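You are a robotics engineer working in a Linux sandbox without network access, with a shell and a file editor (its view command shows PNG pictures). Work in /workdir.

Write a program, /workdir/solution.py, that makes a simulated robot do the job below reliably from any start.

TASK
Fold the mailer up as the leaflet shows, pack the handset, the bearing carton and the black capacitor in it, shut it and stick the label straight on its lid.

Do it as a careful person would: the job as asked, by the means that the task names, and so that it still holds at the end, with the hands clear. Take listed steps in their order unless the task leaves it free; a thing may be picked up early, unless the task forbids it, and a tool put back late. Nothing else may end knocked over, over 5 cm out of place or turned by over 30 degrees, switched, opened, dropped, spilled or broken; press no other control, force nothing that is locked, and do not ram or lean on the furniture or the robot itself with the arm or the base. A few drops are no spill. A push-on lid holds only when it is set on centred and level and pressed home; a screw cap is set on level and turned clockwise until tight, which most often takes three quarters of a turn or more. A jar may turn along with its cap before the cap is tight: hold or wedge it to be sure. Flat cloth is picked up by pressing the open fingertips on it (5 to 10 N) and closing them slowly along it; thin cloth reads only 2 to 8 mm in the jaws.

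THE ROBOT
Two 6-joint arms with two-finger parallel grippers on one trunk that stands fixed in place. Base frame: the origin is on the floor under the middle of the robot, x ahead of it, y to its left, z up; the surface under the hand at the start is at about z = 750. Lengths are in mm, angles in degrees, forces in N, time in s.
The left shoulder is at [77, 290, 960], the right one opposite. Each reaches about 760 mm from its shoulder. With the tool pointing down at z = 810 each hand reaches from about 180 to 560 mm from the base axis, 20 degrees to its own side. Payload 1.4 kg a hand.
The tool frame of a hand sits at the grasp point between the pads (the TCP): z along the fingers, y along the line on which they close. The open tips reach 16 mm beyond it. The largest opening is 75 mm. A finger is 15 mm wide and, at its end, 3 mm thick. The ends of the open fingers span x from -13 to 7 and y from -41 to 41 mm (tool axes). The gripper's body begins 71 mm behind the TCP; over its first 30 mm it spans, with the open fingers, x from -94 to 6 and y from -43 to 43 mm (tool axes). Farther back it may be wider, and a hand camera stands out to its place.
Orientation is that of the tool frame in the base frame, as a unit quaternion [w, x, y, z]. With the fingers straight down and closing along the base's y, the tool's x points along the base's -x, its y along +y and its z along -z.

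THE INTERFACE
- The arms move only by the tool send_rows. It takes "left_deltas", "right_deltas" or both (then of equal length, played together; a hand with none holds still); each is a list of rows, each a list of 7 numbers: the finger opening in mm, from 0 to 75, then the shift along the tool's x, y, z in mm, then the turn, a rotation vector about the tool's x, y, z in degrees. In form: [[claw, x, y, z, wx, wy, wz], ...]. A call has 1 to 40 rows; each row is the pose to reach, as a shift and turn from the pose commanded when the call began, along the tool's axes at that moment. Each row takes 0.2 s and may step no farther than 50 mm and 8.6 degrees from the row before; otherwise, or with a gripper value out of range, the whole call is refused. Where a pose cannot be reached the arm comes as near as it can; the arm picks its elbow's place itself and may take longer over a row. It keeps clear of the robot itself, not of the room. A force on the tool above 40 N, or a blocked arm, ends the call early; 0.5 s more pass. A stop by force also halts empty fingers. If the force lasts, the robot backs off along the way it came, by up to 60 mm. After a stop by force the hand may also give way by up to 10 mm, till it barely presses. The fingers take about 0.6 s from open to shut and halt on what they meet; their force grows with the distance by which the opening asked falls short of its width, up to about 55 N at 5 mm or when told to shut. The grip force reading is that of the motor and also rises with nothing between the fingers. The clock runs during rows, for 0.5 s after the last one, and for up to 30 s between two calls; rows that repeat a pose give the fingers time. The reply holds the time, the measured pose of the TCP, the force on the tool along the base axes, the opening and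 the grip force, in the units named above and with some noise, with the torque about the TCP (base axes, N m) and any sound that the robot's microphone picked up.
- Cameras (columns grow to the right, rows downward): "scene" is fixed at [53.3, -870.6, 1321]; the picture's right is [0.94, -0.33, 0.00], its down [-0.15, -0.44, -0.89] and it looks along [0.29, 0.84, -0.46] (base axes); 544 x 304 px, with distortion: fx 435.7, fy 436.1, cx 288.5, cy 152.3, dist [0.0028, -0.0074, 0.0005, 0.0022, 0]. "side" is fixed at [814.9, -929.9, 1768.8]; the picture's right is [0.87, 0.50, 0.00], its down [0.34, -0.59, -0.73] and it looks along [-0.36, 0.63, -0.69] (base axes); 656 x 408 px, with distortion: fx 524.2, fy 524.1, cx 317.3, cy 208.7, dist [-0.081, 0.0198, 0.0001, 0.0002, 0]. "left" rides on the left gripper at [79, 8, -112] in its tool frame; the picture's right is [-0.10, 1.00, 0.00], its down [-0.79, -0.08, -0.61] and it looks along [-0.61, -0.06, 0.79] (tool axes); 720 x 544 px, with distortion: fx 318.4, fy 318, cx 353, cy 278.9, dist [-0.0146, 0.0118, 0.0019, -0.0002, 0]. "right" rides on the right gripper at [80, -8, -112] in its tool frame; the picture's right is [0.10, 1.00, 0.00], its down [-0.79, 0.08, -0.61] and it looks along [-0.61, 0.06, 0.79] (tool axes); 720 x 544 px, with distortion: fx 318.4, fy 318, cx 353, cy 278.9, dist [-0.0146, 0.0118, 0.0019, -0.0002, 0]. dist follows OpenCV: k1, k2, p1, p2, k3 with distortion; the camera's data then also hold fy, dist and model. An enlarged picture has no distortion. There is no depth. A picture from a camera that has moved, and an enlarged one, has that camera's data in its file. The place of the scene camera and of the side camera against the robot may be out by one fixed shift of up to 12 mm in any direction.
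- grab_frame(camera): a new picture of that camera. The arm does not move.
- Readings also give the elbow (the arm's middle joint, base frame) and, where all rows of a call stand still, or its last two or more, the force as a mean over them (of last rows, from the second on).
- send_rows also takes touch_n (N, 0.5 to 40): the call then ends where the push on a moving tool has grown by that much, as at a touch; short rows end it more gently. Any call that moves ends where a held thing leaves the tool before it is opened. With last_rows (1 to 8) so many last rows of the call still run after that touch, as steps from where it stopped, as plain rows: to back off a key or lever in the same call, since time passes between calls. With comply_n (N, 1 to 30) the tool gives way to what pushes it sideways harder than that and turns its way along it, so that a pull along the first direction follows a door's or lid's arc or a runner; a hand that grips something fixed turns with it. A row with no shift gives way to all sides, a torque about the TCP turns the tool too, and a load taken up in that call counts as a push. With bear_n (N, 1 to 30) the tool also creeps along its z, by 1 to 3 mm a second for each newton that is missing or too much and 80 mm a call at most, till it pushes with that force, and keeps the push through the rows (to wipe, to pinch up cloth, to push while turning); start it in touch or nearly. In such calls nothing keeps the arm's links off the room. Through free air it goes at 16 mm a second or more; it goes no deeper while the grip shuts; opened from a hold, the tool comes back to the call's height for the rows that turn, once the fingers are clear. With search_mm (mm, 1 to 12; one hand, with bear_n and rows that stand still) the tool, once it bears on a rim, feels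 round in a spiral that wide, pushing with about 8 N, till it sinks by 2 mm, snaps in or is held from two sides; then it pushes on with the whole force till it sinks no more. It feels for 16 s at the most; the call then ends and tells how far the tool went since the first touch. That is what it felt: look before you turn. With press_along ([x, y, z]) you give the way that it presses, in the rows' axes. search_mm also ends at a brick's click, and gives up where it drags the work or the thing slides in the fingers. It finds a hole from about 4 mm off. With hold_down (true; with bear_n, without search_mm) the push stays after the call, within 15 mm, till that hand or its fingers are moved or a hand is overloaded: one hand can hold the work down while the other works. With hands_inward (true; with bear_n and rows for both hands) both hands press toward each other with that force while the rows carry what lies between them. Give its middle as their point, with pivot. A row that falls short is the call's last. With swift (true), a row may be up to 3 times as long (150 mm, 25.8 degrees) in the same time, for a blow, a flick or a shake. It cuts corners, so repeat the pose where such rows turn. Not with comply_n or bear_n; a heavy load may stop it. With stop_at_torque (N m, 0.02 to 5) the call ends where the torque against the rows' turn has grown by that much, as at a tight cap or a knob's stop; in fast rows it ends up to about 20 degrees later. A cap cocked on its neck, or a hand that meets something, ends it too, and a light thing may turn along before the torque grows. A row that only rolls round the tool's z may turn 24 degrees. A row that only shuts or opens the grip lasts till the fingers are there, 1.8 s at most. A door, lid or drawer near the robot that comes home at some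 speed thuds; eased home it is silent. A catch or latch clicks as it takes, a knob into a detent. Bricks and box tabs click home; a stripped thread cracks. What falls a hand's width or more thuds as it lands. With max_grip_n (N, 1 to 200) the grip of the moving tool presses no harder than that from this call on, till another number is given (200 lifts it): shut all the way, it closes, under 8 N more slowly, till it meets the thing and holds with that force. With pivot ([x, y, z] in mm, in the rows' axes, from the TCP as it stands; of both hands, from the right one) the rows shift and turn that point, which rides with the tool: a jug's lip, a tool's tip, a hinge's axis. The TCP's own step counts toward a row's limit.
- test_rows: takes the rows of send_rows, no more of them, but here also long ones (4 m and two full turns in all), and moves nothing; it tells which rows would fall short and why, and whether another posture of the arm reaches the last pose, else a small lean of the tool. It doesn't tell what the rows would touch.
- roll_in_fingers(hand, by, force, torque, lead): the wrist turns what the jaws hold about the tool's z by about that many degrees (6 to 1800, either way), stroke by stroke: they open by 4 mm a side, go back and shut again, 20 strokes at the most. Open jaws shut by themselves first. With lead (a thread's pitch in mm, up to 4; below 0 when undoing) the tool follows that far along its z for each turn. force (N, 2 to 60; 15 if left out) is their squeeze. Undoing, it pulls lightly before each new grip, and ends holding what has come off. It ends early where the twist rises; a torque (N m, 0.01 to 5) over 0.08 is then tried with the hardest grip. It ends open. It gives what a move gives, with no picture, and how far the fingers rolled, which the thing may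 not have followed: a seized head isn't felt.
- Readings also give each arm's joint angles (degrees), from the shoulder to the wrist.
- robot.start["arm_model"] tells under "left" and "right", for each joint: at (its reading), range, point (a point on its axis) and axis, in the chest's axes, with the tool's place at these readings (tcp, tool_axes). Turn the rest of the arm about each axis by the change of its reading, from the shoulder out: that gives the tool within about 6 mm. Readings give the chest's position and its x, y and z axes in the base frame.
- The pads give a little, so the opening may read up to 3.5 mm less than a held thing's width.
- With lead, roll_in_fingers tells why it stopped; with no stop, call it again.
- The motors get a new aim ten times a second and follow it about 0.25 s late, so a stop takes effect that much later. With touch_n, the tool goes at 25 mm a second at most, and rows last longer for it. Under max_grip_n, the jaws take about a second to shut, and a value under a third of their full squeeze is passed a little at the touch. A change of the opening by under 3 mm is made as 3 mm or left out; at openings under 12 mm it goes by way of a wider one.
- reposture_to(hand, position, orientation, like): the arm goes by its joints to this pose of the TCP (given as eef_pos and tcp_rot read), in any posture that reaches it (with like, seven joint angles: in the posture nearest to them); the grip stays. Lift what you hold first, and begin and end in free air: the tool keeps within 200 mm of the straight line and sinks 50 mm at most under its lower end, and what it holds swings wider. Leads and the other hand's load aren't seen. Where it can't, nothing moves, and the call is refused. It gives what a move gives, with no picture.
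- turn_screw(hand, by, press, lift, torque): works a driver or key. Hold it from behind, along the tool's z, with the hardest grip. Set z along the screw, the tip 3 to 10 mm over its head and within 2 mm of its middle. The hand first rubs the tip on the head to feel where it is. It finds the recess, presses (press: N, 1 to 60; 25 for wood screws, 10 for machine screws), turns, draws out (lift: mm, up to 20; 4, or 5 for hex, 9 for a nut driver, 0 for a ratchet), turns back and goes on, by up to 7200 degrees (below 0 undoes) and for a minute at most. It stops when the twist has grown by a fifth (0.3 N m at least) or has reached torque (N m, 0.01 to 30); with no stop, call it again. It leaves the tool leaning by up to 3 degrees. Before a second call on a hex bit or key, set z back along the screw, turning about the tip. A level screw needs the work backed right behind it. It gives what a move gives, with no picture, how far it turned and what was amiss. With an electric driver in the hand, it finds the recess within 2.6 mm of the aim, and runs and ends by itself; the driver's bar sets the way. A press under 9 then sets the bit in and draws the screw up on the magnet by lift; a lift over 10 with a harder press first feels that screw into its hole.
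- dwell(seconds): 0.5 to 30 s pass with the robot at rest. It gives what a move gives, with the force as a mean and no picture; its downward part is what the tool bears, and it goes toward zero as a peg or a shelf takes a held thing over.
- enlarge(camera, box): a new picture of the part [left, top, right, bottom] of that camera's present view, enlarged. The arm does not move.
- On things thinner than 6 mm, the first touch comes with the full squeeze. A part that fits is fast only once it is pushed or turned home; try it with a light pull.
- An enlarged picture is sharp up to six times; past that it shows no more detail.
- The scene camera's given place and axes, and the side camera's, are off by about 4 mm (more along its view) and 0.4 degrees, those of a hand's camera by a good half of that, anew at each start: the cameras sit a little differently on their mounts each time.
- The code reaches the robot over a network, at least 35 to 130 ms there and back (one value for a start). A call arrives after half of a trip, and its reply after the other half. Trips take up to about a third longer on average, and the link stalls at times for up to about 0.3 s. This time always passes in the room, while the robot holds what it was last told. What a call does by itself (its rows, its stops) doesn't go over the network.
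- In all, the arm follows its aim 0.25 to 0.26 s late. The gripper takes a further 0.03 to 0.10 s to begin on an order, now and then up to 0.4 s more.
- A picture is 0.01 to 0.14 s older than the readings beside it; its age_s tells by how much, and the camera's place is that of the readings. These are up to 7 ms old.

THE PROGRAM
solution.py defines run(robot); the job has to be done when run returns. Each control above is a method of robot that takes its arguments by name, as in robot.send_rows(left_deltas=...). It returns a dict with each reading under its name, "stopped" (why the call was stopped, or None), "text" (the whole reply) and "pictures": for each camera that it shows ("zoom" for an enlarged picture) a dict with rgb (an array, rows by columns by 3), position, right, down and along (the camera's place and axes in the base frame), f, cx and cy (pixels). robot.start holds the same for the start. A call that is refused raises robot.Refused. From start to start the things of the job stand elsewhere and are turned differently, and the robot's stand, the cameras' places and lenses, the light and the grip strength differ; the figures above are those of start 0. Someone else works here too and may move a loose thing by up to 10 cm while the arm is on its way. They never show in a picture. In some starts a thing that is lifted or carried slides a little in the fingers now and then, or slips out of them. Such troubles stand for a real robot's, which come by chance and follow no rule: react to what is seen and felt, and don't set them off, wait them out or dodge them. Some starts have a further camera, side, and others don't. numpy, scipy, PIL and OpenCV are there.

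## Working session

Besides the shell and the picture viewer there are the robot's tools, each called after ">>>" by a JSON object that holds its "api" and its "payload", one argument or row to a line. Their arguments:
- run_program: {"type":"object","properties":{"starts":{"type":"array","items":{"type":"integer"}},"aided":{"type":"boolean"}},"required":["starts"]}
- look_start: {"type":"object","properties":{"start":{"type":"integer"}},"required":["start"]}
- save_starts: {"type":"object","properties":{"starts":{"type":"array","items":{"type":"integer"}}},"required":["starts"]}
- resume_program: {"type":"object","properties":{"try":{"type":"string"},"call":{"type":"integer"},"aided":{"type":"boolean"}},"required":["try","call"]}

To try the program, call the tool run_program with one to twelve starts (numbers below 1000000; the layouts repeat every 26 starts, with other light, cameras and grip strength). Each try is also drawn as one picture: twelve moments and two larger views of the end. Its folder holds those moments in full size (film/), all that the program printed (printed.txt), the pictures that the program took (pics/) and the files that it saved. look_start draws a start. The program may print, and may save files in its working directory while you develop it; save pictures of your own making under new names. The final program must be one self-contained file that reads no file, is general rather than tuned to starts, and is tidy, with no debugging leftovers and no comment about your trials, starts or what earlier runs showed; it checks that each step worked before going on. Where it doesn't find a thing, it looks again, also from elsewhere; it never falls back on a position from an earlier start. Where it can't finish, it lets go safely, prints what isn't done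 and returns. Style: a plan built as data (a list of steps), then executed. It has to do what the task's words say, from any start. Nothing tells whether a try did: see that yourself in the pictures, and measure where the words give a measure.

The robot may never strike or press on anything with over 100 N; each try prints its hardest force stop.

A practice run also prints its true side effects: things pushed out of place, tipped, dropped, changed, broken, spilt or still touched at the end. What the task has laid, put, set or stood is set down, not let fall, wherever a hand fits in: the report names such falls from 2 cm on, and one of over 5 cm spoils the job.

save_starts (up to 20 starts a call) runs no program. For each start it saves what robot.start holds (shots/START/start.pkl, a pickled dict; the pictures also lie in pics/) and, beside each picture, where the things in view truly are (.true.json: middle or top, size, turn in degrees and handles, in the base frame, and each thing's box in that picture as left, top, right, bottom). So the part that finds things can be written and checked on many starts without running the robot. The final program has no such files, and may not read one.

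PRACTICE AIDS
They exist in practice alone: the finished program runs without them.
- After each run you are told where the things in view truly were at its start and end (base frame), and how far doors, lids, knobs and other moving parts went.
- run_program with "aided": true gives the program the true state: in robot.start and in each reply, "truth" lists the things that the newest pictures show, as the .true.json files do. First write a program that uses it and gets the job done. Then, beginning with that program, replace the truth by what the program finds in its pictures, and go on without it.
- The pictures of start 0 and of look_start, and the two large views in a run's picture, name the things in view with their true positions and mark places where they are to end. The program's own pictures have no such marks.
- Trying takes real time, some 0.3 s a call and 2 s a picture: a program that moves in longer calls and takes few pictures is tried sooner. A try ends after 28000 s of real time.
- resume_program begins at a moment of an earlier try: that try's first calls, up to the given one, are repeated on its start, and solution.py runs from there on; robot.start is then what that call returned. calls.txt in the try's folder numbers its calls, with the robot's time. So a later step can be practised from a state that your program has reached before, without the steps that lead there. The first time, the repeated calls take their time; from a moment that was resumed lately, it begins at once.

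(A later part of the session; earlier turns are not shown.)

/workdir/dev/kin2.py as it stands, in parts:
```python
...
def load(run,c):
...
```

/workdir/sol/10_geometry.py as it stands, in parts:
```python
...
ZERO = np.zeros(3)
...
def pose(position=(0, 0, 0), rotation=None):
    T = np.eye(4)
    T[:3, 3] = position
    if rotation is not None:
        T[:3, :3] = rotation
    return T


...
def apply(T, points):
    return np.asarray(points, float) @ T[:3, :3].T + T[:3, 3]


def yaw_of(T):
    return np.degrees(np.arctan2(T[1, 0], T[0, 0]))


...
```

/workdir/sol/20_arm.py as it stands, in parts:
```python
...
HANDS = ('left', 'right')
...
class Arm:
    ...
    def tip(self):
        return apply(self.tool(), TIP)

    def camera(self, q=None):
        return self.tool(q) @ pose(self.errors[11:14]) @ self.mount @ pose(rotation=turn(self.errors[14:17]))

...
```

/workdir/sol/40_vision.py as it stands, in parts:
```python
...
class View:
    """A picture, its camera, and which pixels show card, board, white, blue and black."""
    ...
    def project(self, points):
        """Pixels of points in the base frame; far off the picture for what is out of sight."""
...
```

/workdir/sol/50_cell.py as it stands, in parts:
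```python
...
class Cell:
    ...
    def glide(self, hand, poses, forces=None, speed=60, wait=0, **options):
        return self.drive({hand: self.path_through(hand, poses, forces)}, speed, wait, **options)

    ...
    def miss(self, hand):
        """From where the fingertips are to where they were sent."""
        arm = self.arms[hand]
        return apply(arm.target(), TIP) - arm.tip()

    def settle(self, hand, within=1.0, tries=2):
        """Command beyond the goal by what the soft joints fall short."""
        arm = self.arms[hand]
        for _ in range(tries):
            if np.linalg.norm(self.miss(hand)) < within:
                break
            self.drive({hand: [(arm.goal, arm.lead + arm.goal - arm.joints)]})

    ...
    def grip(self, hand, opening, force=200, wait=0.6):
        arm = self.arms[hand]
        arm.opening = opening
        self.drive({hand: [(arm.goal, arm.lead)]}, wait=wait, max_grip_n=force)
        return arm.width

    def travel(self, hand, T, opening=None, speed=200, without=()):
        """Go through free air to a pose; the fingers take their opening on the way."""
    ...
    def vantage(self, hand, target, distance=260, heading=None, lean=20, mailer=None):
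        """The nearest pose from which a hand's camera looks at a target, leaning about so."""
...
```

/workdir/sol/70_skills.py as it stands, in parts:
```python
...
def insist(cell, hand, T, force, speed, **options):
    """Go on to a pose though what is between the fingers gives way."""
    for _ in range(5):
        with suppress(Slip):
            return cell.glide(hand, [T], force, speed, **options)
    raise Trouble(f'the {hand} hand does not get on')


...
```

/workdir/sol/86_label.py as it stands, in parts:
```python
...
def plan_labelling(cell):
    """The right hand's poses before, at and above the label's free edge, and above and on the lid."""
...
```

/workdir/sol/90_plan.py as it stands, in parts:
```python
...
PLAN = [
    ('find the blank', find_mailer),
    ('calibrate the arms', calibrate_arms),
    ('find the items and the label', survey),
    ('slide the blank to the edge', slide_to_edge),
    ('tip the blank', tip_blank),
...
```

```bash
cd /workdir && cat sol/50_cell.py
```

```text
# ---------------------------------------------------------------------------- moving and looking

SHELF = block_cloud((120, 172), (-430, 430), (812, 858), 16)
MAST = np.array([30.0, 0.0])
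SIGHT = unit((-0.35, 0, 0.94))      # the hand camera's clear line of sight, in the tool frame
FLAT_ON_BOARD = (8, 8, 0.3, 0.2, 0.2, 3)


class Cell:
    """The robot, and what it knows of the things before it."""

    def __init__(self, robot):
        self.robot = robot
        self.arms = {hand: Arm(hand) for hand in HANDS}
        self.mailer = None
        self.items = {}
        self.label = None
        self.edge = None
        self.unseen = block_cloud((200, 700), (-600, 500), (LABEL_Z, LABEL_Z), 25)
        self.fixed = {name: picture for name, picture in robot.start['pictures'].items() if name not in HANDS}
        self.corrections = {}
        self.clicks = 0
        self.note(robot.start)
        for hand, arm in self.arms.items():
            arm.command, arm.goal = read_pose(robot.start, hand), arm.joints
            arm.mount = inv(arm.command) @ camera_pose(robot.start['pictures'][hand])

    def note(self, reply):
        self.clicks += str(reply.get('heard')).count('click')
        for hand, arm in self.arms.items():
            if hand + '_eef_pos' in reply:
                arm.joints = inverse(hand, read_pose(reply, hand))
                arm.width = reply[hand + '_gripper_width']
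                arm.force = np.array(reply[hand + '_ft_force'])
        return reply

    # -- room

    def obstacles(self, hand, mailer=None, without=()):
        """Points on everything that this hand must keep clear of."""
        clouds = [(mailer or self.mailer).cloud(without), self.unseen]
        if 'other hand' not in without:
            clouds.append(self.arms[OTHER[hand]].cloud())
        for name, T in self.items.items():
            if name not in without:
                length, width, height = ITEMS[name][0]
                clouds.append(apply(T, block_cloud((-length / 2, length / 2), (-width / 2, width / 2), (0, height), 9)))
        if self.label is not None:
            clouds.append(apply(self.label, block_cloud(*FEEDER, 12)))
            if 'label' not in without:
                clouds.append(apply(self.label, block_cloud((-50, 50), (-50, 50), (0, 0), 10)))
        return np.vstack(clouds)

    def room(self, hand, q, points, opening=None, touching=False):
        """How far a hand is from the points, the board and the robot's stand, up to 30 mm.

        A hand that is to touch something is granted the more, the nearer to its fingertips.
        """
        arm = self.arms[hand]
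        frames, shape = arm.frames(q), arm.shape(opening)
        reach = (arm.opening if opening is None else opening) / 2

        def grant(local):
            away = np.linalg.norm(np.c_[local[:, 0] - TIP[0], abs(local[:, 1]) - reach, local[:, 2] - TIP[2]], axis=1)
            return (14 - 0.3 * away).clip(0, None) if touching else 0

        def distance(tool, cloud):
            local = apply(inv(tool), cloud)
            local = local[((local > shape.bounds[0]) & (local < shape.bounds[1])).all(1)]
            return (shape.distances(local) + grant(local)).min(initial=30)

        vertices = apply(frames[-1], shape.vertices)
        spheres = link_spheres(frames)
        high = points[points[:, 2] > spheres[:, 2].min() - 70]
        rooms = [distance(frames[-1], points),
                 (vertices[:, 2] - BOARD_Z + grant(shape.vertices)).min(),
                 np.linalg.norm(high[:, None] - spheres, axis=2).min(initial=70) - 40]
        if vertices[:, 0].min() < 215:
            rooms += [distance(frames[-1], SHELF), distance(forward(hand, q), SHELF),
                      np.linalg.norm(vertices[:, :2] - MAST, axis=1).min() - 70,
                      np.linalg.norm(spheres[:, :2] - MAST, axis=1).min() - 110]
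        if self.edge is not None:
            rooms.append((self.edge + BOARD_DEPTH + 0.4 * (vertices[:, 2] - BOARD_Z) - vertices[:, 0]).min())
        return min(rooms)

    def cost(self, hand, T, points, opening, apart):
        """What speaks against a working pose: little room, little reach, and a wrist near the other one."""
        arm, other = self.arms[hand], self.arms[OTHER[hand]]
        q = arm.readings_for(T)
        margin = joint_margin(q)
        room = self.room(hand, q, points, opening, touching=True) if margin > 3 else 0
        if room <= 3:
            return np.inf
        between = np.linalg.norm(apply(T, WRIST) - apply(other.target(), WRIST)) if apart else np.inf
        return max(0, 16 - room) ** 2 / 6 + max(0, 14 - margin) ** 2 / 10 + max(0, 220 - between) ** 2 / 400 + SIGN[hand] * T[1, 2]

    def refusal(self, hand, poses, forces):
        """The number of the first of these poses that the robot would not go to, or None."""
        arm = self.arms[hand]
        path = [arm.readings_for(T) + arm.lead_for(T, force) for T, force in zip(poses, forces)]
        path = [*np.linspace(arm.goal, path[0], 6)[1:-1], *path]
        rows = [arm.row_to(forward(hand, within_range(q)), arm.opening) for q in path]
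        short = re.search(r'short: row ([\d, ]+)', self.robot.test_rows(**{hand + '_deltas': rows})['text'])
        numbers = [int(n) - 5 for n in short[1].split(',')] if short else []
        return min((n for n in numbers if n >= 0), default=None)

    def choose(self, hand, options, place, scenes, opening=0, change=None, penalties=0.0, forces=None, steady=2):
        """The tool poses, one for each scene of obstacles, that leave most room and reach.

        place(option, k) gives an option's pose in scene k, or None. The same option serves throughout,
        unless change gives the costs of going from one to another after the steady first ones. With the
        forces that the fingertips will push with, the robot is asked whether it can do so beside the other arm.
        """
        stay = np.where(np.eye(len(options)), 0, np.inf)
        costs = np.array(np.broadcast_to(penalties, (len(scenes), len(options))), float)
        poses = {}
        for _ in range(25):
            total, choices = np.zeros(len(options)), []
            for k, (points, jaws) in enumerate(zip(scenes, np.broadcast_to(opening, len(scenes)))):
                ways = total[:, None] + (stay if change is None or k < steady else change)
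                choices.append(ways.argmin(0))
                total = ways.min(0)
                for i in np.flatnonzero(np.isfinite(total + costs[k])):
                    if (k, i) not in poses:
                        T = poses[k, i] = place(options[i], k)
                        costs[k, i] += np.inf if T is None else self.cost(hand, T, points, jaws, forces is not None)
                total += costs[k]
            if not np.isfinite(total.min()):
                break
            picks = [total.argmin()]
            for choice in choices[:0:-1]:
                picks.insert(0, choice[picks[0]])
            chosen = [poses[pick] for pick in enumerate(picks)]
            refused = None if forces is None else self.refusal(hand, chosen, np.broadcast_to(forces, (len(scenes), 3)))
            if refused is None:
                return chosen
            for (k, i), T in poses.items():
                if k == refused and T is not None and np.linalg.norm(apply(T, WRIST) - apply(chosen[k], WRIST)) < 30:
                    costs[k, i] = np.inf
        raise Trouble(f'the {hand} hand has no room for its work')

    def route(self, hand, goal, points, wanted=12):
        """A path of joint readings from where the arm was sent last to a goal, round the obstacles."""
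        arm = self.arms[hand]
        start = arm.goal
        room = lambda q: self.room(hand, q, points)
        ends = [(apply(arm.tool(q), TIP), min(wanted, room(q) - 1)) for q in (start, goal)]

        def free(a, b):
            count = int(max(abs(b - a) * (1, 1, 0.8, 0.6, 0.4, 0.25)) / 1.2) + 1
            for k in sorted(range(1, count + 1), key=lambda k: -(k & -k)):
                q = a + (b - a) * k / count
                tip = apply(arm.tool(q), TIP)
                if room(q) < min([wanted] + [least + 0.1 * np.linalg.norm(tip - end) for end, least in ends]):
                    return False
            return True

        if free(start, goal):
            return [goal]
        random = np.random.default_rng(0)
        trees = [[[start]], [[goal]]]
        for attempt in range(500):
            grown, facing = trees[attempt % 2], trees[1 - attempt % 2]
            branch = grown[random.integers(len(grown)) if attempt > 20 else 0]
            T = arm.tool(branch[-1])
            outward = unit(UP - T[:3, 2] + (0, 0.4 * SIGN[hand], 0))
            shift = outward * random.uniform(20, 110) + random.normal(0, 15 + attempt / 8, 3)
            q = arm.readings_for(pose(shift) @ T @ pose(rotation=turn(random.normal(0, 4 + attempt / 20, 3))))
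            if joint_margin(q) > 3 and free(branch[-1], q):
                grown.append(branch + [q])
                for far in sorted(facing, key=lambda path: len(path) * 20 + abs(path[-1] - q).sum())[:3]:
                    if free(q, far[-1]):
                        path = grown[-1] + far[::-1]
                        return (path[::-1] if attempt % 2 else path)[1:]
        raise Trouble(f'the {hand} hand finds no way to {np.round(arm.tool(goal)[:3, 3])}')

    # -- motion

    def commands_for(self, hand, path, speed):
        """The poses to command along a path of (joint readings, lead), and the time at each."""
        arm = self.arms[hand]
        poses = [arm.command]
        for point in path:
            length, angle = gap(forward(hand, arm.goal), forward(hand, point[0]))
            for q, lead in np.linspace((arm.goal, arm.lead), point, int(max(length / 12, angle / 3)) + 2)[1:]:
                arm.heading = np.where(abs(q - arm.goal) > 0.05, np.sign(q - arm.goal), arm.heading)
                arm.goal, arm.lead = q, lead
                poses.append(forward(hand, within_range(q + lead + 0.7 * FRICTION * arm.heading)))
        gaps = np.array([gap(a, b) for a, b in zip(poses, poses[1:])])
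        return poses, np.r_[0, np.cumsum(np.maximum(gaps[:, 0] / speed, gaps[:, 1] / min(speed / 2, 40)) + 1e-6)]

    def drive(self, paths, speed=60, wait=0, opening=None, **options):
        """Send hands together along paths of joint readings, at a speed in mm/s; the jaws go evenly to an opening."""
        commands = {hand: self.commands_for(hand, path, speed) for hand, path in paths.items()}
        strides = np.ones(int(np.ceil(max(clock[-1] for _, clock in commands.values()) / 0.2)) + (speed > 80))
        strides[[0, -1]] = 0.5 if speed > 80 else 1
        progress = np.r_[np.cumsum(strides) / strides.sum(), np.ones(round(wait / 0.2))]
        rows, jaws, count = {}, {}, len(progress)
        for hand, (poses, clock) in commands.items():
            places = np.interp(progress * clock[-1], clock, np.arange(len(poses)))
            rows[hand] = [blend(poses[k], poses[k + 1], p - k) for p in places for k in [min(int(p), len(poses) - 2)]]
            arm = self.arms[hand]
            jaws[hand] = np.interp(progress, (0, 1), (arm.opening, arm.opening if opening is None else opening))
            arm.opening = jaws[hand][-1]
        first = 0
        while first < count:
            last = min([count, first + 40] + [k for hand, poses in rows.items() for k in range(first, count)
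                                              if gap(self.arms[hand].command, poses[k])[1] > 165])
            deltas = {hand + '_deltas': list(map(self.arms[hand].row_to, poses[first:last], jaws[hand][first:last]))
                      for hand, poses in rows.items()}
            verdict = self.robot.test_rows(**deltas)['text']
            if 'every row' not in verdict:
                for hand in rows:
                    arm = self.arms[hand]
                    arm.goal = inverse(hand, arm.command) - arm.lead
                raise Trouble('a move is out of reach: ' + verdict[:300])
            reply = self.note(self.robot.send_rows(**deltas, **options))
            for hand, poses in rows.items():
                self.arms[hand].command = poses[last - 1]
            first = last
            if reply['stopped']:
                for hand, arm in self.arms.items():
                    arm.command, arm.goal, arm.lead = read_pose(reply, hand), arm.joints, np.zeros(6)
                raise (Slip if 'held thing' in reply['stopped'] else Trouble)(reply['stopped'])
        return reply

    def path_through(self, hand, poses, forces=None):
        """Straight lines through true poses; the command leads by what makes the fingertips push with the forces."""
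        arm = self.arms[hand]
        path, last, lead = [], arm.target(), arm.lead
        for k, T in enumerate(poses):
            before = lead
            if forces is not None:
                lead = arm.lead_for(T, np.broadcast_to(forces, (len(poses), 3))[k])
            length, angle = gap(last, T)
            shares = np.linspace(0, 1, int(max(length / 15, angle / 5)) + 2)[1:]
            path += [(arm.readings_for(blend(last, T, share)), before + share * (lead - before)) for share in shares]
            last = T
        return path

    def glide(self, hand, poses, forces=None, speed=60, wait=0, **options):
        return self.drive({hand: self.path_through(hand, poses, forces)}, speed, wait, **options)

    def wait(self, seconds):
        self.note(self.robot.dwell(seconds=seconds))

    def miss(self, hand):
        """From where the fingertips are to where they were sent."""
        arm = self.arms[hand]
        return apply(arm.target(), TIP) - arm.tip()

    def settle(self, hand, within=1.0, tries=2):
        """Command beyond the goal by what the soft joints fall short."""
        arm = self.arms[hand]
        for _ in range(tries):
            if np.linalg.norm(self.miss(hand)) < within:
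                break
            self.drive({hand: [(arm.goal, arm.lead + arm.goal - arm.joints)]})

    def push_force(self, hand, direction):
        """The force along a direction that it takes to make up what the fingertips fall short."""
        torques = joint_torques(hand, self.arms[hand].goal, direction)
        return self.miss(hand) @ direction / (1000 * (torques ** 2 / STIFFNESS).sum())

    def grip(self, hand, opening, force=200, wait=0.6):
        arm = self.arms[hand]
        arm.opening = opening
        self.drive({hand: [(arm.goal, arm.lead)]}, wait=wait, max_grip_n=force)
        return arm.width

    def travel(self, hand, T, opening=None, speed=200, without=()):
        """Go through free air to a pose; the fingers take their opening on the way."""
        arm = self.arms[hand]
        final = arm.opening if opening is None else opening
        arm.opening = max(arm.opening, final)
        try:
            path = self.route(hand, arm.readings_for(T), self.obstacles(hand, without=without))
        finally:
            arm.opening = final
        self.drive({hand: [(q, np.zeros(6)) for q in path]}, speed)

    # -- sight

    def view(self, camera):
        """A new picture with the arms left out of it; a fixed camera is enlarged on the mailer."""
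        if camera in HANDS:
            picture = self.note(self.robot.grab_frame(camera=camera))['pictures'][camera]
            view = View(picture, self.arms[camera].camera())
        else:
            whole = View(self.fixed[camera])
            pixels = whole.project(self.mailer.cloud())
            half = whole.size * min(0.5, ((np.ptp(pixels, axis=0) / 2 + 22) / whole.size).max())
            middle = ((pixels.min(0) + pixels.max(0)) / 2).clip(half, whole.size - half)
            box = [float(v) for v in (*(middle - half), *(middle + half))]
            picture = self.note(self.robot.enlarge(camera=camera, box=box))['pictures']['zoom']
            view = View(picture, self.corrections.get(camera, np.eye(4)) @ camera_pose(picture), (1.0, 0.08))
        for hand, arm in self.arms.items():
            frames = arm.frames(arm.joints)
            view.hide([apply(frames[-1], part) for part in arm.shape(arm.width).parts])
            if hand != camera:
                joints = [F[:3, 3] for F in frames[:5]]
                ball = corners((-36, 36), (-36, 36), (-36, 36))
                view.hide([np.vstack([ball + a, ball + b]) for a, b in zip(joints[1:], joints[2:])])
        return view

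    def vantage(self, hand, target, distance=260, heading=None, lean=20, mailer=None):
        """The nearest pose from which a hand's camera looks at a target, leaning about so."""
        arm = self.arms[hand]
        points = self.obstacles(hand, mailer)
        wish = aim(-40 * SIGN[hand] if heading is None else heading, lean, 0)[:, 2]
        options = []
        for h, l, s in product(range(-180, 180, 30), (0, 15, 30, 45, 60), range(-180, 180, 30)):
            R = aim(h, l, s)
            off = np.degrees(np.arccos(min(1, R @ SIGHT @ wish)))
            if off < 35 and (l or not h):
                for far in (distance, distance + 50):
                    q = arm.readings_for(at(target - far * R @ SIGHT, R, arm.mount[:3, 3]))
                    options.append((2 * off + 0.4 * (far - distance) + 0.5 * abs(q - arm.goal).max(), q))
        for _, q in sorted(options, key=lambda option: option[0]):
            if joint_margin(q) > 4 and self.room(hand, q, points) > 22:
                return arm.tool(q)
        raise Trouble(f'the {hand} hand cannot look at {np.round(target)}')

    def look(self, cameras, angle_doubt=None, floor_doubt=FLAT_ON_BOARD):
        """Measure the mailer anew; angle_doubt names the creases that may have moved."""
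        views = [self.view(camera) for camera in (*cameras, *self.corrections)]
        self.mailer, left, share = track_mailer(views, self.mailer, floor_doubt, angle_doubt or {})
        if share < 0.4:
            raise Trouble('the mailer is not where it should be')
        return left
```

```bash
cd /workdir && cat sol/70_skills.py sol/90_plan.py
```

```text
# ---------------------------------------------------------------------------- what a hand can do

FINGER_ENDS = corners((-7.6, 5), (-3, 3), (16,))
PINCH_FORCE = 25
PIN_FORCE = 16
SWEEP_LEANS = (15, 30, 45, 57)
CREASE_STIFFNESS = {'front': 5.6, 'back': 5.6, 'lid': 5.2, 'tuck': 4.0, 'wing': 3.0, 'ear': 0.7}    # N mm per degree


def leaning(cell, leans, step=30):
    """All ways to hold the tool at these leans, square to the mailer."""
    return [aim(cell.mailer.yaw() + heading, lean, spin) for lean in leans for heading in (range(0, 360, step) if lean else (0,))
            for spin in range(0, 360, step)]


def swivel_costs(rotations, most=35):
    rotations = np.array(rotations)
    apart = np.degrees(np.arccos(((np.einsum('aij,bij->ab', rotations, rotations) - 1) / 2).clip(-1, 1)))
    return np.where(apart <= most, 0.2 * apart, np.inf)


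def standing(point, rotation, normal=UP):
    """The pose in which the shut fingertips just touch a surface at a point."""
    T = at(point, rotation)
    return pose(-normal * ((apply(T, FINGER_ENDS) - point) @ normal).min()) @ T


def backed(T, distance):
    return T @ pose((0, 0, -distance))


def raised(T, height):
    return pose(height * UP) @ T


def swept_by(cell, hand, poses, opening=0):
    """Points on a hand in all of these poses."""
    arm = cell.arms[hand]
    return thinned(np.vstack([arm.cloud(arm.readings_for(T), opening) for T in poses]))


def watch(cell, hand, height=30):
    """Stand back to the hand's own side, its camera on the mailer."""
    target = cell.mailer.point('floor', 10, 30 * SIGN[hand], height)
    cell.travel(hand, cell.vantage(hand, target, 310, heading=cell.mailer.yaw() - 60 * SIGN[hand], lean=36 + height / 5))


def come_down(cell, hand, T, force, height=25):
    """Set the shut fingertips down at a pose and press with a force."""
    cell.travel(hand, raised(T, height), 0)
    cell.glide(hand, [raised(T, 4)])
    cell.settle(hand, 2, 1)
    cell.glide(hand, [T, T], [ZERO, -force * UP], 40, wait=0.2)
    if cell.miss(hand)[2] > 6:
        raise Trouble(f'the {hand} hand finds nothing to press on')


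def lift_off(cell, hand, height=25):
    T = cell.arms[hand].target()
    cell.glide(hand, [T, raised(T, height)], ZERO, 70)


def pin_pose(cell, hand, points, states=(), leans=(0, 15, 30, 42), toward=UP, without=(), beside=NOTHING):
    """How to press on one of these points, clear of the states to come; the hand would lie toward a direction."""
    later = thinned(np.vstack([beside] + [cell.obstacles(hand, state, without) for state in (cell.mailer, *states)]))
    options = list(product(points, leaning(cell, leans, 15)))
    place = lambda option, k: raised(standing(*option), 25 * k)
    penalties = np.array([10 * (1 + R[:, 2] @ unit(toward)) for _, R in options])
    penalties += np.repeat(range(len(points)), len(options) // len(points))
    return cell.choose(hand, options, place, [later, cell.obstacles(hand, without=without)], penalties=penalties)[0]


def pinch_poses(cell, hand, panel, spot, states, headings, bends=None, flips=(1, -1), opening=0, without=(), through=()):
    """How to hold a panel by its faces at a spot in each state; the jaws may turn it to any of the bends.

    With an opening, two poses come first: before and around the panel as it is now.
    through names further panels that lie between the fingers.
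    """
    options = list(product(headings, flips, bends or [cell.mailer.angles[panel]]))
    grips = [pose((*spot, 0), rz(heading) @ [[0, 0, 1], [flip, 0, 0], [0, flip, 0]]) for heading, flip, _ in options]
    first = 2 * (opening > 0)
    states = [states[0]] * first + list(states)
    scenes = [cell.obstacles(hand, state, without + (panel, *through) * (k >= first)) for k, state in enumerate(states)]
    place = lambda i, k: backed(states[k].folded({panel: options[i][2]}).poses[panel] @ grips[i], 45 * (k < first - 1))
    change = [[0.2 * abs(a[2] - b[2]) if a[:2] == b[:2] and abs(a[2] - b[2]) < 21 else np.inf for a in options] for b in options]
    return cell.choose(hand, range(len(options)), place, scenes, [opening] * first + [5] * (len(states) - first),
                       np.array(change), np.array([abs(bend - cell.mailer.angles[panel]) / 20 for _, _, bend in options]))


def pinch(cell, hand, grip, opening=30):
    cell.travel(hand, backed(grip, 45), opening)
    cell.glide(hand, [grip])
    cell.settle(hand, 2, 1)
    cell.grip(hand, 0, PINCH_FORCE, 1.2)


def holding(cell, hand, panel, measured=False):
    """Gives, for a state of the mailer, the pose of the hand that holds this panel."""
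    arm = cell.arms[hand]
    grip = inv(cell.mailer.poses[panel]) @ (arm.tool() if measured else arm.target())
    return lambda state: state.poses[panel] @ grip


def let_go(cell, hand, opening=30, distance=45):
    cell.grip(hand, opening)
    cell.glide(hand, [backed(cell.arms[hand].target(), distance)], ZERO, 90)


def push_through(cell, hand, poses, forces, corrections=2, speed=60):
    """Follow poses against the expected forces, then mend the last force till the last pose is reached."""
    cell.glide(hand, poses, forces, speed)
    force, direction = np.linalg.norm(forces[-1]), unit(forces[-1])
    for _ in range(corrections):
        force = float(np.clip(force + cell.push_force(hand, direction), 0, 22))
        cell.glide(hand, poses[-1:], force * direction, speed)
    return force


def insist(cell, hand, T, force, speed, **options):
    """Go on to a pose though what is between the fingers gives way."""
    for _ in range(5):
        with suppress(Slip):
            return cell.glide(hand, [T], force, speed, **options)
    raise Trouble(f'the {hand} hand does not get on')


def sprung_back(angle):
    """Where a crease comes to rest after it was held at an angle."""
    return max(0.0, 0.7 * (angle - 24))


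def overfold(angle):
    return angle / 0.7 + 24


@lru_cache(maxsize=None)
def finger_cloud():
    """Points along the edges of the shut fingers."""
    edges = [(x, s * thick, 16 - height) for height, width, thick in FINGER for x in (5, 5 - width) for s in (1, -1)]
    return np.vstack([spaced(a, b, 4) for a, b in zip(edges, edges[4:])])


def behind(mailer, panel, spot, rotation):
    """The shut fingers, their tips under a spot, just touching a panel's outer face; the tips' gap; the lever of the touch."""
    frame, (_, point, axis, outline) = mailer.poses[panel], PANELS[panel]
    T = at(mailer.point(panel, *spot), rotation)
    fingers = apply(inv(frame) @ T, finger_cloud())
    fingers = fingers[inside(outline, fingers)]
    depth = fingers[:, 2].max()
    touch = fingers[fingers[:, 2] > depth - 1].mean(0) * (1, 1, 0)
    return pose(-(depth + CARD / 2) * frame[:3, 2]) @ T, depth, np.linalg.norm(np.cross(touch - point, axis))


def sweep_poses(cell, hand, panel, spot, states, forces, leans=SWEEP_LEANS, ending=None, beside=NOTHING):
    """How to come in behind a panel and push it through the states: two poses of approach, then one for each."""
    rotations = leaning(cell, leans)
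    states = [states[0], states[0], *states]
    scenes = [np.vstack([cell.obstacles(hand, state, (panel,) * (k > 1)), beside]) for k, state in enumerate(states)]
    touches = [[behind(state, panel, spot, R) for R in rotations] for state in states[2:]]
    touches = touches[:1] * 2 + touches
    depths, levers = np.array([[touch[1:] for touch in row] for row in touches]).transpose(2, 0, 1)

    def place(i, k):
        T = touches[k][i][0]
        return T if k > 1 else backed(pose(-8 * states[k].poses[panel][:3, 2]) @ T, 40 * (k == 0))

    penalties = np.where(depths < 32, depths / 2 + (0.85 * lever_of(panel, spot) - levers).clip(0, None) ** 2 / 8, np.inf)
    if ending is not None:
        penalties[-1] += swivel_costs([ending, *rotations])[0, 1:]
    return cell.choose(hand, range(len(rotations)), place, scenes, change=swivel_costs(rotations), penalties=penalties,
                       forces=[ZERO, ZERO, *forces], steady=3)


def stages(mailer, crease, end, step=20):
    """The states on the way to a crease's angle."""
    return [mailer.folded({crease: angle}) for angle in spaced(mailer.angles[crease], end, step)]


def crease_moment(crease, angle, rest):
    """The moment in N mm that holds a crease at an angle, if it would rest at another."""
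    return CREASE_STIFFNESS[crease.split()[-1]] * (angle - max(rest, sprung_back(angle)))


def lever_of(panel, spot):
    _, point, axis, _ = PANELS[panel]
    return np.linalg.norm(np.cross((*spot, 0) - point, axis))


def push_forces(states, panel, spot):
    """The forces with which a fingertip pushes a panel; it lifts as little as its friction allows."""
    forces = []
    for state in states:
        normal = state.poses[panel][:3, 2]
        way = unit(normal * (1, 1, 0.4 if normal[2] > 0 else 1))
        moment = crease_moment(panel, state.angles[panel], states[0].angles[panel])
        forces.append(way / (way @ normal) * moment / lever_of(panel, spot))
    return np.array(forces)


def sweep(cell, hand, panel, spot, end, rest, hold=4, yielding=None, leans=SWEEP_LEANS):
    """Push a panel over to an angle, hold it there and let it spring back to about its rest.

    yielding gives the angles to which other creases give way in the second half of the push.
    """
    start = cell.mailer.angles
    states = [state.folded({crease: np.interp(state.angles[panel], (60, 130), (start[crease], angle))
                            for crease, angle in (yielding or {}).items()}) for state in stages(cell.mailer, panel, end)]
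    forces = push_forces(states, panel, spot)
    poses = sweep_poses(cell, hand, panel, spot, states, forces, leans)
    cell.travel(hand, poses[0], 0)
    cell.glide(hand, poses[1:3])
    half = (len(states) + 1) // 2
    cell.glide(hand, poses[3:half + 2], forces[1:half])
    ways = forces[half - 1:] / np.linalg.norm(forces[half - 1:], axis=1)[:, None]
    tipinfo(cell, hand, 'half %.1f' % cell.push_force(hand, ways[0]))
    forces[half - 1:] += ways * np.clip(cell.push_force(hand, ways[0]) - 1, 0, 6)
    f = push_through(cell, hand, poses[half + 1:], forces[half - 1:])
    cell.mailer = states[-1]
    snap(cell, 'force %.1f of %.1f' % (f, np.linalg.norm(forces[-1])), ('side', OTHER[hand])); tipinfo(cell, 'left'); tipinfo(cell, 'right')
    cell.wait(hold)
    back = [T for T, state in zip(poses[1:], [cell.mailer.folded({panel: states[0].angles[panel] - 12}), *states])
            if state.angles[panel] > rest - 38][::-1]
    cell.glide(hand, back[1:] + [backed(back[-1], 40)], ZERO, 90)
    cell.mailer = cell.mailer.folded({panel: rest})
# ---------------------------------------------------------------------------- the plan

PLAN = [
    ('find the blank', find_mailer),
    ('calibrate the arms', calibrate_arms),
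    ('find the items and the label', survey),
    ('slide the blank to the edge', slide_to_edge),
    ('tip the blank', tip_blank),
    ('take the wing', take_wing),
    ('bend the front wall', bend_front_wall),
    ('carry the blank', carry_blank),
    ('bend the back wall', bend_back_wall),
    ('raise the back wall', raise_back_wall),
    ('raise the front wall', raise_front_wall),
    ('hold the box', hold_box, 'right'),
    ('fold the left back ear in', fold_ear, 'left', 'back'),
    ('fold the left front ear in', fold_ear, 'left', 'front'),
    ('square the back wall', square_back_wall, 'left'),
    ('roll the left wall in', roll_side, 'left'),
    ('let go of the box', release_box, 'right'),
    ('hold the box', hold_box, 'left'),
    ('shift the box', shift_box),
    ('fold the right back ear in', fold_ear, 'right', 'back'),
    ('fold the right front ear in', fold_ear, 'right', 'front'),
    ('roll the right wall in', roll_side, 'right'),
    ('let go of the box', release_box, 'left'),
    ('clear the way', park, 'right'),
    *((f'pack the {name}', pack, name) for name in PLACES),
    ('look at the box', look_at_box),
    ('hold the lid', hold_lid, 'left', 'left wing'),
    ('fold the tuck in', fold_flap, 'right', 'tuck'),
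    ('fold the right wing in', fold_flap, 'right', 'right wing'),
    ('let go of the lid', release_lid, 'left'),
    ('hold the lid', hold_lid, 'right', 'tuck'),
    ('fold the left wing in', fold_flap, 'left', 'left wing'),
    ('let go of the lid', release_lid, 'right'),
    ('lower the lid', lower_lid),
    ('shut the lid', shut_lid),
]
```

```bash
cd /workdir && python3 -c "
import cv2,glob,numpy as np
fs=sorted(glob.glob('runs/049_start4/z*.png'))
ims=[]
for f in fs:
    im=cv2.imread(f); im=cv2.resize(im,(400,300)); cv2.putText(im,f.split('/')[-1],(4,16),0,0.55,(0,0,255),2); ims.append(im)
while len(ims)%4: ims.append(np.zeros_like(ims[0]))
cv2.imwrite('dev/m.png',np.vstack([np.hstack(ims[i:i+4]) for i in range(0,len(ims),4)]))
"; tail -60 runs/049_start4/printed.txt | cut -c1-220
```

```text
== 37 relook (call 884)
[[   1.     0.     0.   470.5]
 [  -0.     1.     0.  -314. ]
 [   0.     0.     1.   837. ]
 [   0.     0.     0.     1. ]]
True [ 472. -314.  837.] -0.37500000000000006
   [895 t868 real 12 cpu 1] M [403.9  73.9 762.4] yaw 13.0 (true [404.8  74.  763. ] 13 tilt 0) front 89/89 back 91/91 lid 92/91 tuck 90/99 LW 94/94 RW 92/?
== 38 take (call 895)
    before label [ 470.7 -312.1  837. ] -90.025487452634 0 [100.0, 100.0, 0.0] [836.0, 838.0]
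    before label feeder [ 503.7 -312.1  799. ] -90.025487452634 0 [120.0, 118.0, 75.0] [762.0, 837.0]
      tip [ 405.7 -329.9  846.5] miss [-0.4 -0.1  2.4] [ 0.2  0.4 -2.4] 25.0
    around label [ 470.7 -312.1  837. ] -90.025487452634 0 [100.0, 100.0, 0.0] [836.0, 838.0]
    around label feeder [ 503.7 -312.1  799. ] -90.025487452634 0 [120.0, 118.0, 75.0] [762.0, 837.0]
      tip [ 435.2 -314.2  836.3] miss [-1.3  0.5  0.7] [ 0.  -0.5 -1.2] 25.0
    shut label [ 470.7 -312.1  843. ] -90.025487452634 0 [100.0, 100.0, 0.0] [836.0, 851.0]
    shut label feeder [ 503.7 -312.1  799. ] -90.025487452634 0 [120.0, 118.0, 75.0] [762.0, 837.0]
      tip [ 436.7 -313.9  843.6] miss [-2.8  0.2 -6.7] [0.2 0.8 1.8] 1.9
    up8 label [ 470.7 -312.1  844. ] -90.025487452634 0 [100.0, 100.0, 0.0] [836.0, 852.0]
    up8 label feeder [ 503.7 -312.1  799. ] -90.025487452634 0 [120.0, 118.0, 75.0] [762.0, 837.0]
      tip [ 436.5 -315.   844.9] miss [-2.5  1.3  0.1] [ 6.7  0.6 -3.2] 1.9
    up20 label [ 470.7 -312.1  845. ] -90.025487452634 0 [100.0, 100.0, 0.0] [836.0, 853.0]
    up20 label feeder [ 503.7 -312.1  799. ] -90.025487452634 0 [120.0, 118.0, 75.0] [762.0, 837.0]
      tip [ 435.8 -315.6  846.4] miss [-1.9  1.9 10.5] [ 8.3  1.4 -8.8] 1.9
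    up50 label [ 460.7 -314.   847. ] -91.025487452634 0 [100.0, 100.0, 0.0] [836.0, 857.0]
    up50 label feeder [ 492.7 -314.1  799. ] -91.025487452634 0 [120.0, 118.0, 75.0] [762.0, 837.0]
      tip [ 426.4 -316.1  850.8] miss [ 7.5  2.4 36.2] [  7.9  -0.3 -13.6] 1.9
    up80 label [ 448.7 -315.   853. ] -92.025487452634 3 [100.0, 100.0, 0.0] [840.0, 866.0]
    up80 label feeder [ 477.7 -316.1  803. ] -92.025487452634 3 [120.0, 118.0, 75.0] [762.0, 844.0]
      tip [ 415.6 -315.8  859.5] miss [18.4  2.1 57.4] [  4.    1.2 -15.1] 1.9
    hang label [ 448.7 -315.   853. ] -92.025487452634 4 [100.0, 100.0, 0.0] [840.0, 866.0]
    hang label feeder [ 477.7 -316.1  803. ] -92.025487452634 4 [120.0, 118.0, 75.0] [762.0, 844.0]
      tip [ 415.8 -315.9  859.7] miss [18.2  2.2 57.2] [  3.3   0.3 -14.9] 1.9
   [941 t901 real 66 cpu 1] M [403.9  73.9 762.4] yaw 13.0 (true [404.8  74.  763. ] 13 tilt 0) front 89/89 back 91/91 lid 92/91 tuck 90/99 LW 94/? RW 92/92
```

View /workdir/dev/m.png

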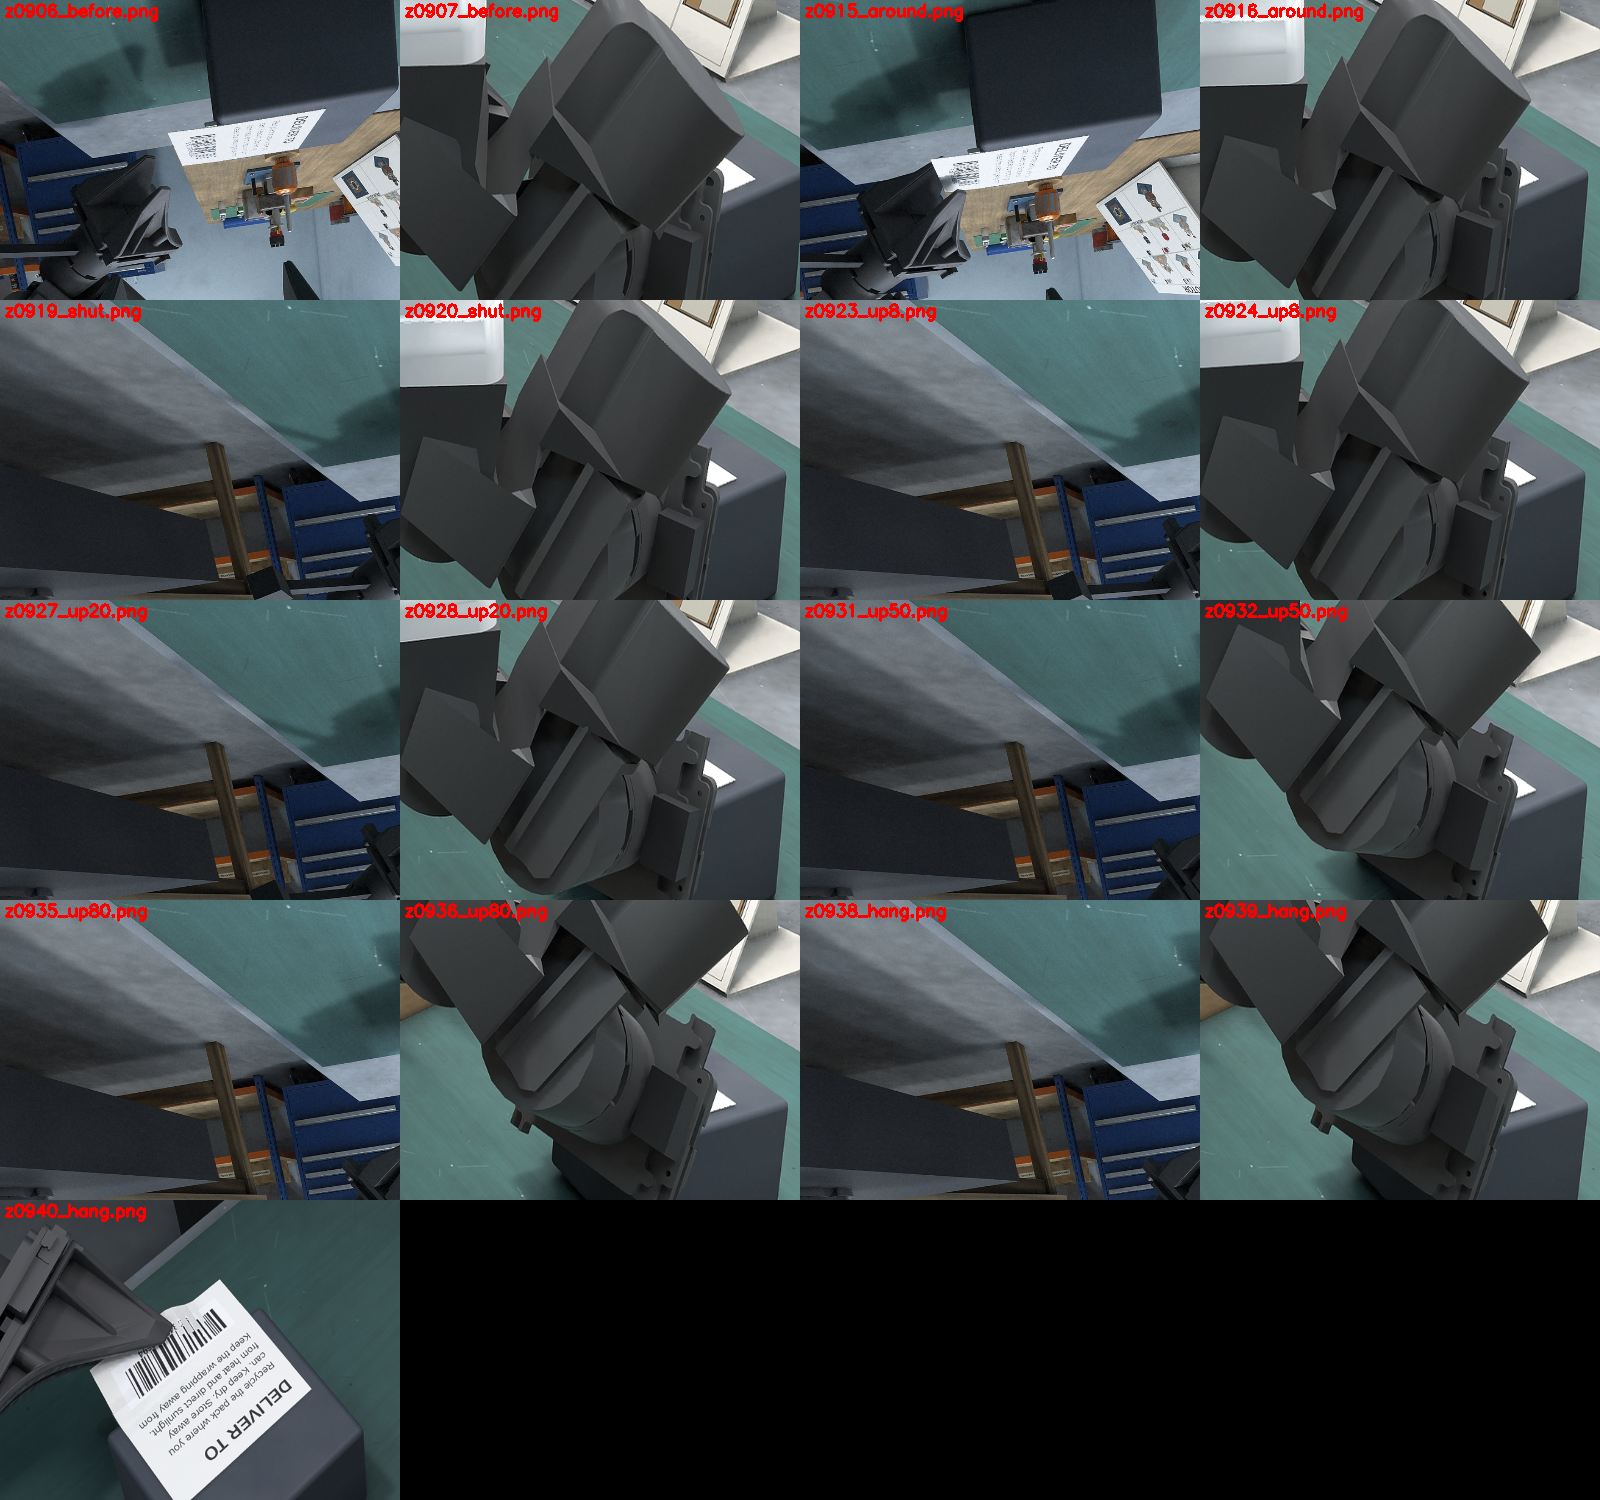

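View /workdir/runs/049_start4/z0940_hang.png

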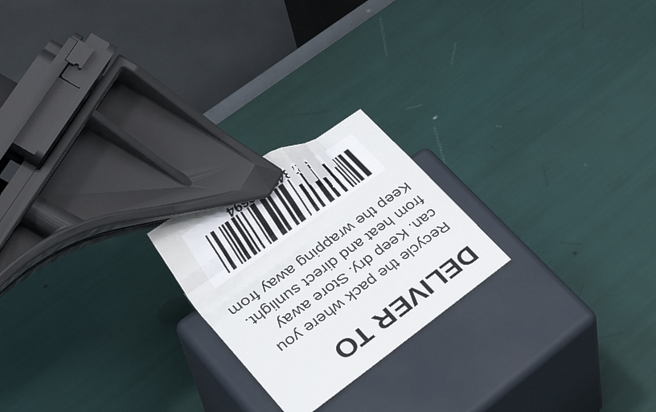

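```bash
cd /workdir && cat dev/harness.py mk.py; python3 - <<'E'
import json,glob
for f in glob.glob('shots/4/pics/*side.true.json')+glob.glob('shots/4/*side*.true.json'):
    d=json.load(open(f))
    for t in (d if isinstance(d,list) else d.get('things',d)):
        if 'label' in str(t): print(t)
E
```

```text
# ======== dev harness
import pickle, time, traceback, glob, os
np.set_printoptions(precision=1, suppress=True, linewidth=220)
class Spy:
    def __init__(s, robot, n=0):
        s._r=robot; s.start=robot.start; s.Refused=robot.Refused; s.n=n; s.truth=robot.start.get('truth'); s.clock=0; s.pic=None; s.log=[]
    def __getattr__(s, name):
        f=getattr(s._r,name)
        def call(**k):
            r=f(**k); s.n+=1
            if r.get('truth') is not None: s.truth=r['truth']
            s.clock=r.get('clock',s.clock)
            if r.get('pictures'): s.pic=list(r['pictures'].values())[0]
            for key in r:
                if 'sound' in key or 'heard' in key: print('   SOUND',s.n,key,r[key])
            if name=='send_rows':
                t=r['text'].split('clock')[0].strip()
                if t or r['stopped']: print('   TEXT',s.n,r['stopped'],t[:400])
                if 'out of reach' in r['text']: print('   REACH',s.n,r['text'][r['text'].index('out of reach')-11:][:200].split('\n')[0])
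                s.log.append((s.n,{a:b for a,b in r.items() if a not in('pictures',)}))
            return r
        return call
def state_of(cell):
    d=dict(cell.__dict__); d.pop('robot'); d['arms']={h:dict(a.__dict__) for h,a in cell.arms.items()}
    d['mailer']=None if cell.mailer is None else (cell.mailer.floor,cell.mailer.angles); return d
def restore(cell,d):
    d=dict(d); arms={}; d.setdefault('clicks',0)
    for h,a in d['arms'].items(): arms[h]=Arm(h); arms[h].__dict__.update(a)
    d['arms']=arms; d['mailer']=d['mailer'] and Mailer(*d['mailer']); cell.__dict__.update(d)
TNAME={'front wall':'front','back wall':'back','lid':'lid','tuck flap':'tuck'}
def true_state(cell):
    fl=None; ang={}
    for t in cell.robot.truth or []:
        n=t['name']
        if n=='mailer': fl=(np.array(t['centre']),t['yaw']+90,t['tilt'])
        elif n.startswith('mailer ') and 'now' in t:
            k=n[7:]; k=TNAME.get(k,k).replace(' outer wall',' outer').replace(' inner wall',' inner').replace(' wall top',' top').replace(' lid wing',' wing'); ang[k]=t['now']
    return fl,ang
def short(n): return ''.join(w[0] for w in n.split()).upper() if ' ' in n else n
def report(cell,tag=''):
    m=cell.mailer; fl,ang=true_state(cell); s='   [%d t%.0f %s]'%(cell.robot.n,cell.robot.clock,tag)
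    if m is not None:
        s+=' M %s yaw %.1f'%(m.floor[:3,3],m.yaw())
        if fl is not None:
            W=getattr(cell,'to_world',np.eye(4)); s+=' (true %s %.0f tilt %s)'%(apply(W,fl[0]),wrap(fl[1]+yaw_of(W)),fl[2])
        s+=' '+' '.join('%s %.0f/%s'%(short(n),m.angles.get(n,-999),'%.0f'%ang[n] if n in ang else '?') for n in list(CREASES)+[k for k in ang if k not in CREASES] if (abs(m.angles.get(n,9))>2.5 or abs(ang.get(n,0))>2.5) and not (m.angles['left inner']>45 and m.angles['right inner']>45 and not cell.items.get('handset',np.eye(4))[2,3]<762.5 and n.split()[-1] in ('ear','outer','top','inner')))
    print(s)
def tipinfo(cell,h,tag=''):
    a=cell.arms[h]; print('   [%d %s] %s tip(m) %s miss %s F %s w %.1f'%(cell.robot.n,tag,h[0],apply(inv(cell.mailer.floor),a.tip()),cell.miss(h),a.force,a.width))
_view=Cell.view
def spy_view(cell,camera):
    v=_view(cell,camera)
    if isinstance(cell.robot,Spy):
        st=state_of(cell); st.pop('fixed')
        pickle.dump(dict(pic=cell.robot.pic,camera=v.camera,clear=np.packbits(v.clear),name=camera,state=st,truth=cell.robot.truth),open('v%04d.pkl'%cell.robot.n,'wb'))
    return v
Cell.view=spy_view
def snap(cell,tag='',cams=('scene','side')):
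    for c in cams:
        if c in HANDS or c in cell.fixed: cell.view(c)
    report(cell,tag)
def run(robot):
    k0=0
    if RESUME:
        run_,k0=RESUME; ck=pickle.load(open(glob.glob('/workdir/runs/%s_*/ck%02d.pkl'%(run_,k0))[0],'rb'))
        cell=Cell.__new__(Cell); restore(cell,ck['state']); cell.robot=Spy(robot,ck['n'])
    else: cell=Cell(Spy(robot))
    for k,(what,action,*args) in list(enumerate(PLAN))[k0:STOP]:
        t=time.time(); c=time.process_time(); print('== %d %s (call %d)'%(k,what,cell.robot.n))
        try: action(cell,*args)
        except Exception as e:
            print('FAILED',repr(e)); print(''.join(traceback.format_exc().splitlines(True)[-9:-1:2]))
            try: snap(cell,'fail',('scene','side','left','right'))
            except Exception as e: print(repr(e))
            break
        finally: pickle.dump(cell.robot.log,open('log.pkl','wb'))
        if action is calibrate_arms:
            fl,_=true_state(cell)
            if fl is not None: cell.to_world=cell.mailer.floor@inv(lying(fl[0][0],fl[0][1],fl[1]))
        report(cell,'real %.0f cpu %.0f'%(time.time()-t,time.process_time()-c))
        pickle.dump(dict(state=state_of(cell),n=cell.robot.n),open('ck%02d.pkl'%(k+1),'wb'))
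"""mk.py [final] [stop=K] [from=RUN:K] [extra.py ...] -> solution.py"""
import sys,glob,pickle
a=sys.argv[1:]; out='\n\n'.join(open(f).read() for f in sorted(glob.glob('/workdir/sol/*.py')))
if 'final' not in a:
    o=dict(x.split('=') for x in a if '=' in x); R=None
    if 'from' in o:
        r,k=o['from'].split(':'); R=(r,int(k)); f=glob.glob('/workdir/runs/%s_*/ck%02d.pkl'%R)[0]
        print('resume try',f.split('/')[-2],'call',pickle.load(open(f,'rb'))['n'])
    out+=open('/workdir/dev/harness.py').read()+'\nRESUME=%r\nSTOP=%s\n'%(R,o.get('stop'))
    for x in a:
        if x.endswith('.py'): out+=open(x).read()
compile(out,'s','exec'); open('/workdir/solution.py','w').write(out)
{'name': 'label', 'centre': [477.0, -310.0, 837.0], 'size': [100.0, 100.0, 0.0], 'yaw': -90.0, 'tilt': 0, 'foot_top_z': [836.0, 838.0], 'box': [175, 298, 256, 368]}
```

```bash
cd /workdir && cat > exp/lablib.py <<'E'

def zoom(cell, cam, point, half, name):
    if cam in HANDS:
        p = cell.robot.grab_frame(camera=cam)['pictures'][cam]
        u = View(p, cell.arms[cam].camera()).project(np.array([point]))[0]
        u = np.clip(u, (half, half*.75), np.subtract((720,544), (half, half*.75))).astype(int)
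        im = p['rgb'][u[1]-int(half*.75):u[1]+int(half*.75), u[0]-half:u[0]+half]
    else:
        v = View(cell.fixed[cam]); u = v.project(np.array([point]))[0]; size=v.size
        u = np.clip(u, (half, half*.75), np.subtract(size, (half, half*.75)))
        box = [float(x) for x in (u[0]-half, u[1]-half*.75, u[0]+half, u[1]+half*.75)]
        im = cell.robot.enlarge(camera=cam, box=box)['pictures']['zoom']['rgb']
    cv2.imwrite('z%04d_%s.png' % (cell.robot.n, name), im[:, :, ::-1])
def lab(cell, tag, cams=('left', 'side'), off=(30, 10, -10), hand='right'):
    p = cell.arms[hand].tip() + off
    for c in cams:
        zoom(cell, c, p, {'left': 130, 'right': 200, 'scene': 75, 'side': 60}[c], tag)
    W = cell.to_world; s = '  %-8s' % tag
    for t in cell.robot.truth:
        if 'label' in t['name']: s += ' %s %s y%.0f t%s %s|' % (t['name'][-6:], apply(W, t['centre']), t['yaw'] + yaw_of(W), t['tilt'], t.get('foot_top_z'))
    a = cell.arms[hand]; print(s, 'tip', a.tip(), 'miss', cell.miss(hand), a.force, a.width)
E
cat > exp/e22.py <<'E'

def take(cell):
    poses = plan_labelling(cell)
    cell.travel('left', cell.vantage('left', cell.label[:3, 3] + (-20, 0, 20), 300, heading=-90, lean=70))
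    cell.travel('right', poses[0], 25)
    cell.glide('right', poses[1:2], speed=40); cell.settle('right')
    cell.grip('right', 0, 25, 1.2)
    lab(cell, 'shut')
    for d in (5, 12, 25, 45, 80):
        insist(cell, 'right', pose((-d, 0, 2)) @ poses[1], ZERO, 25, wait=0.4)
        lab(cell, 'pull%d' % d)
PLAN[38:] = [('take', take)]
E
sed -i "s/PLAN\[38:\] = \[('take', take)\]/PLAN[37:] = [('x', None), ('take', take)]/" exp/e22.py
cat > dev/z.py <<'E'
import cv2,glob,numpy as np,sys
run=sys.argv[1]; cols=int(sys.argv[2]) if len(sys.argv)>2 else 4; w=int(sys.argv[3]) if len(sys.argv)>3 else 400
fs=sorted(glob.glob('/workdir/runs/%s_*/z*.png'%run))
if len(sys.argv)>4: fs=eval('fs[%s]'%sys.argv[4])
ims=[]
for f in fs:
    im=cv2.resize(cv2.imread(f),(w,w*3//4),interpolation=cv2.INTER_AREA); cv2.putText(im,f.split('/')[-1][:-4],(4,16),0,0.55,(0,0,255),2); ims.append(im)
while len(ims)%cols: ims.append(np.zeros_like(ims[0]))
cv2.imwrite('/workdir/dev/m.png',np.vstack([np.hstack(ims[i:i+cols]) for i in range(0,len(ims),cols)]))
E
python3 mk.py from=049:38 exp/lablib.py exp/e22.py
```

```text
resume try 049_start4 call 895
```

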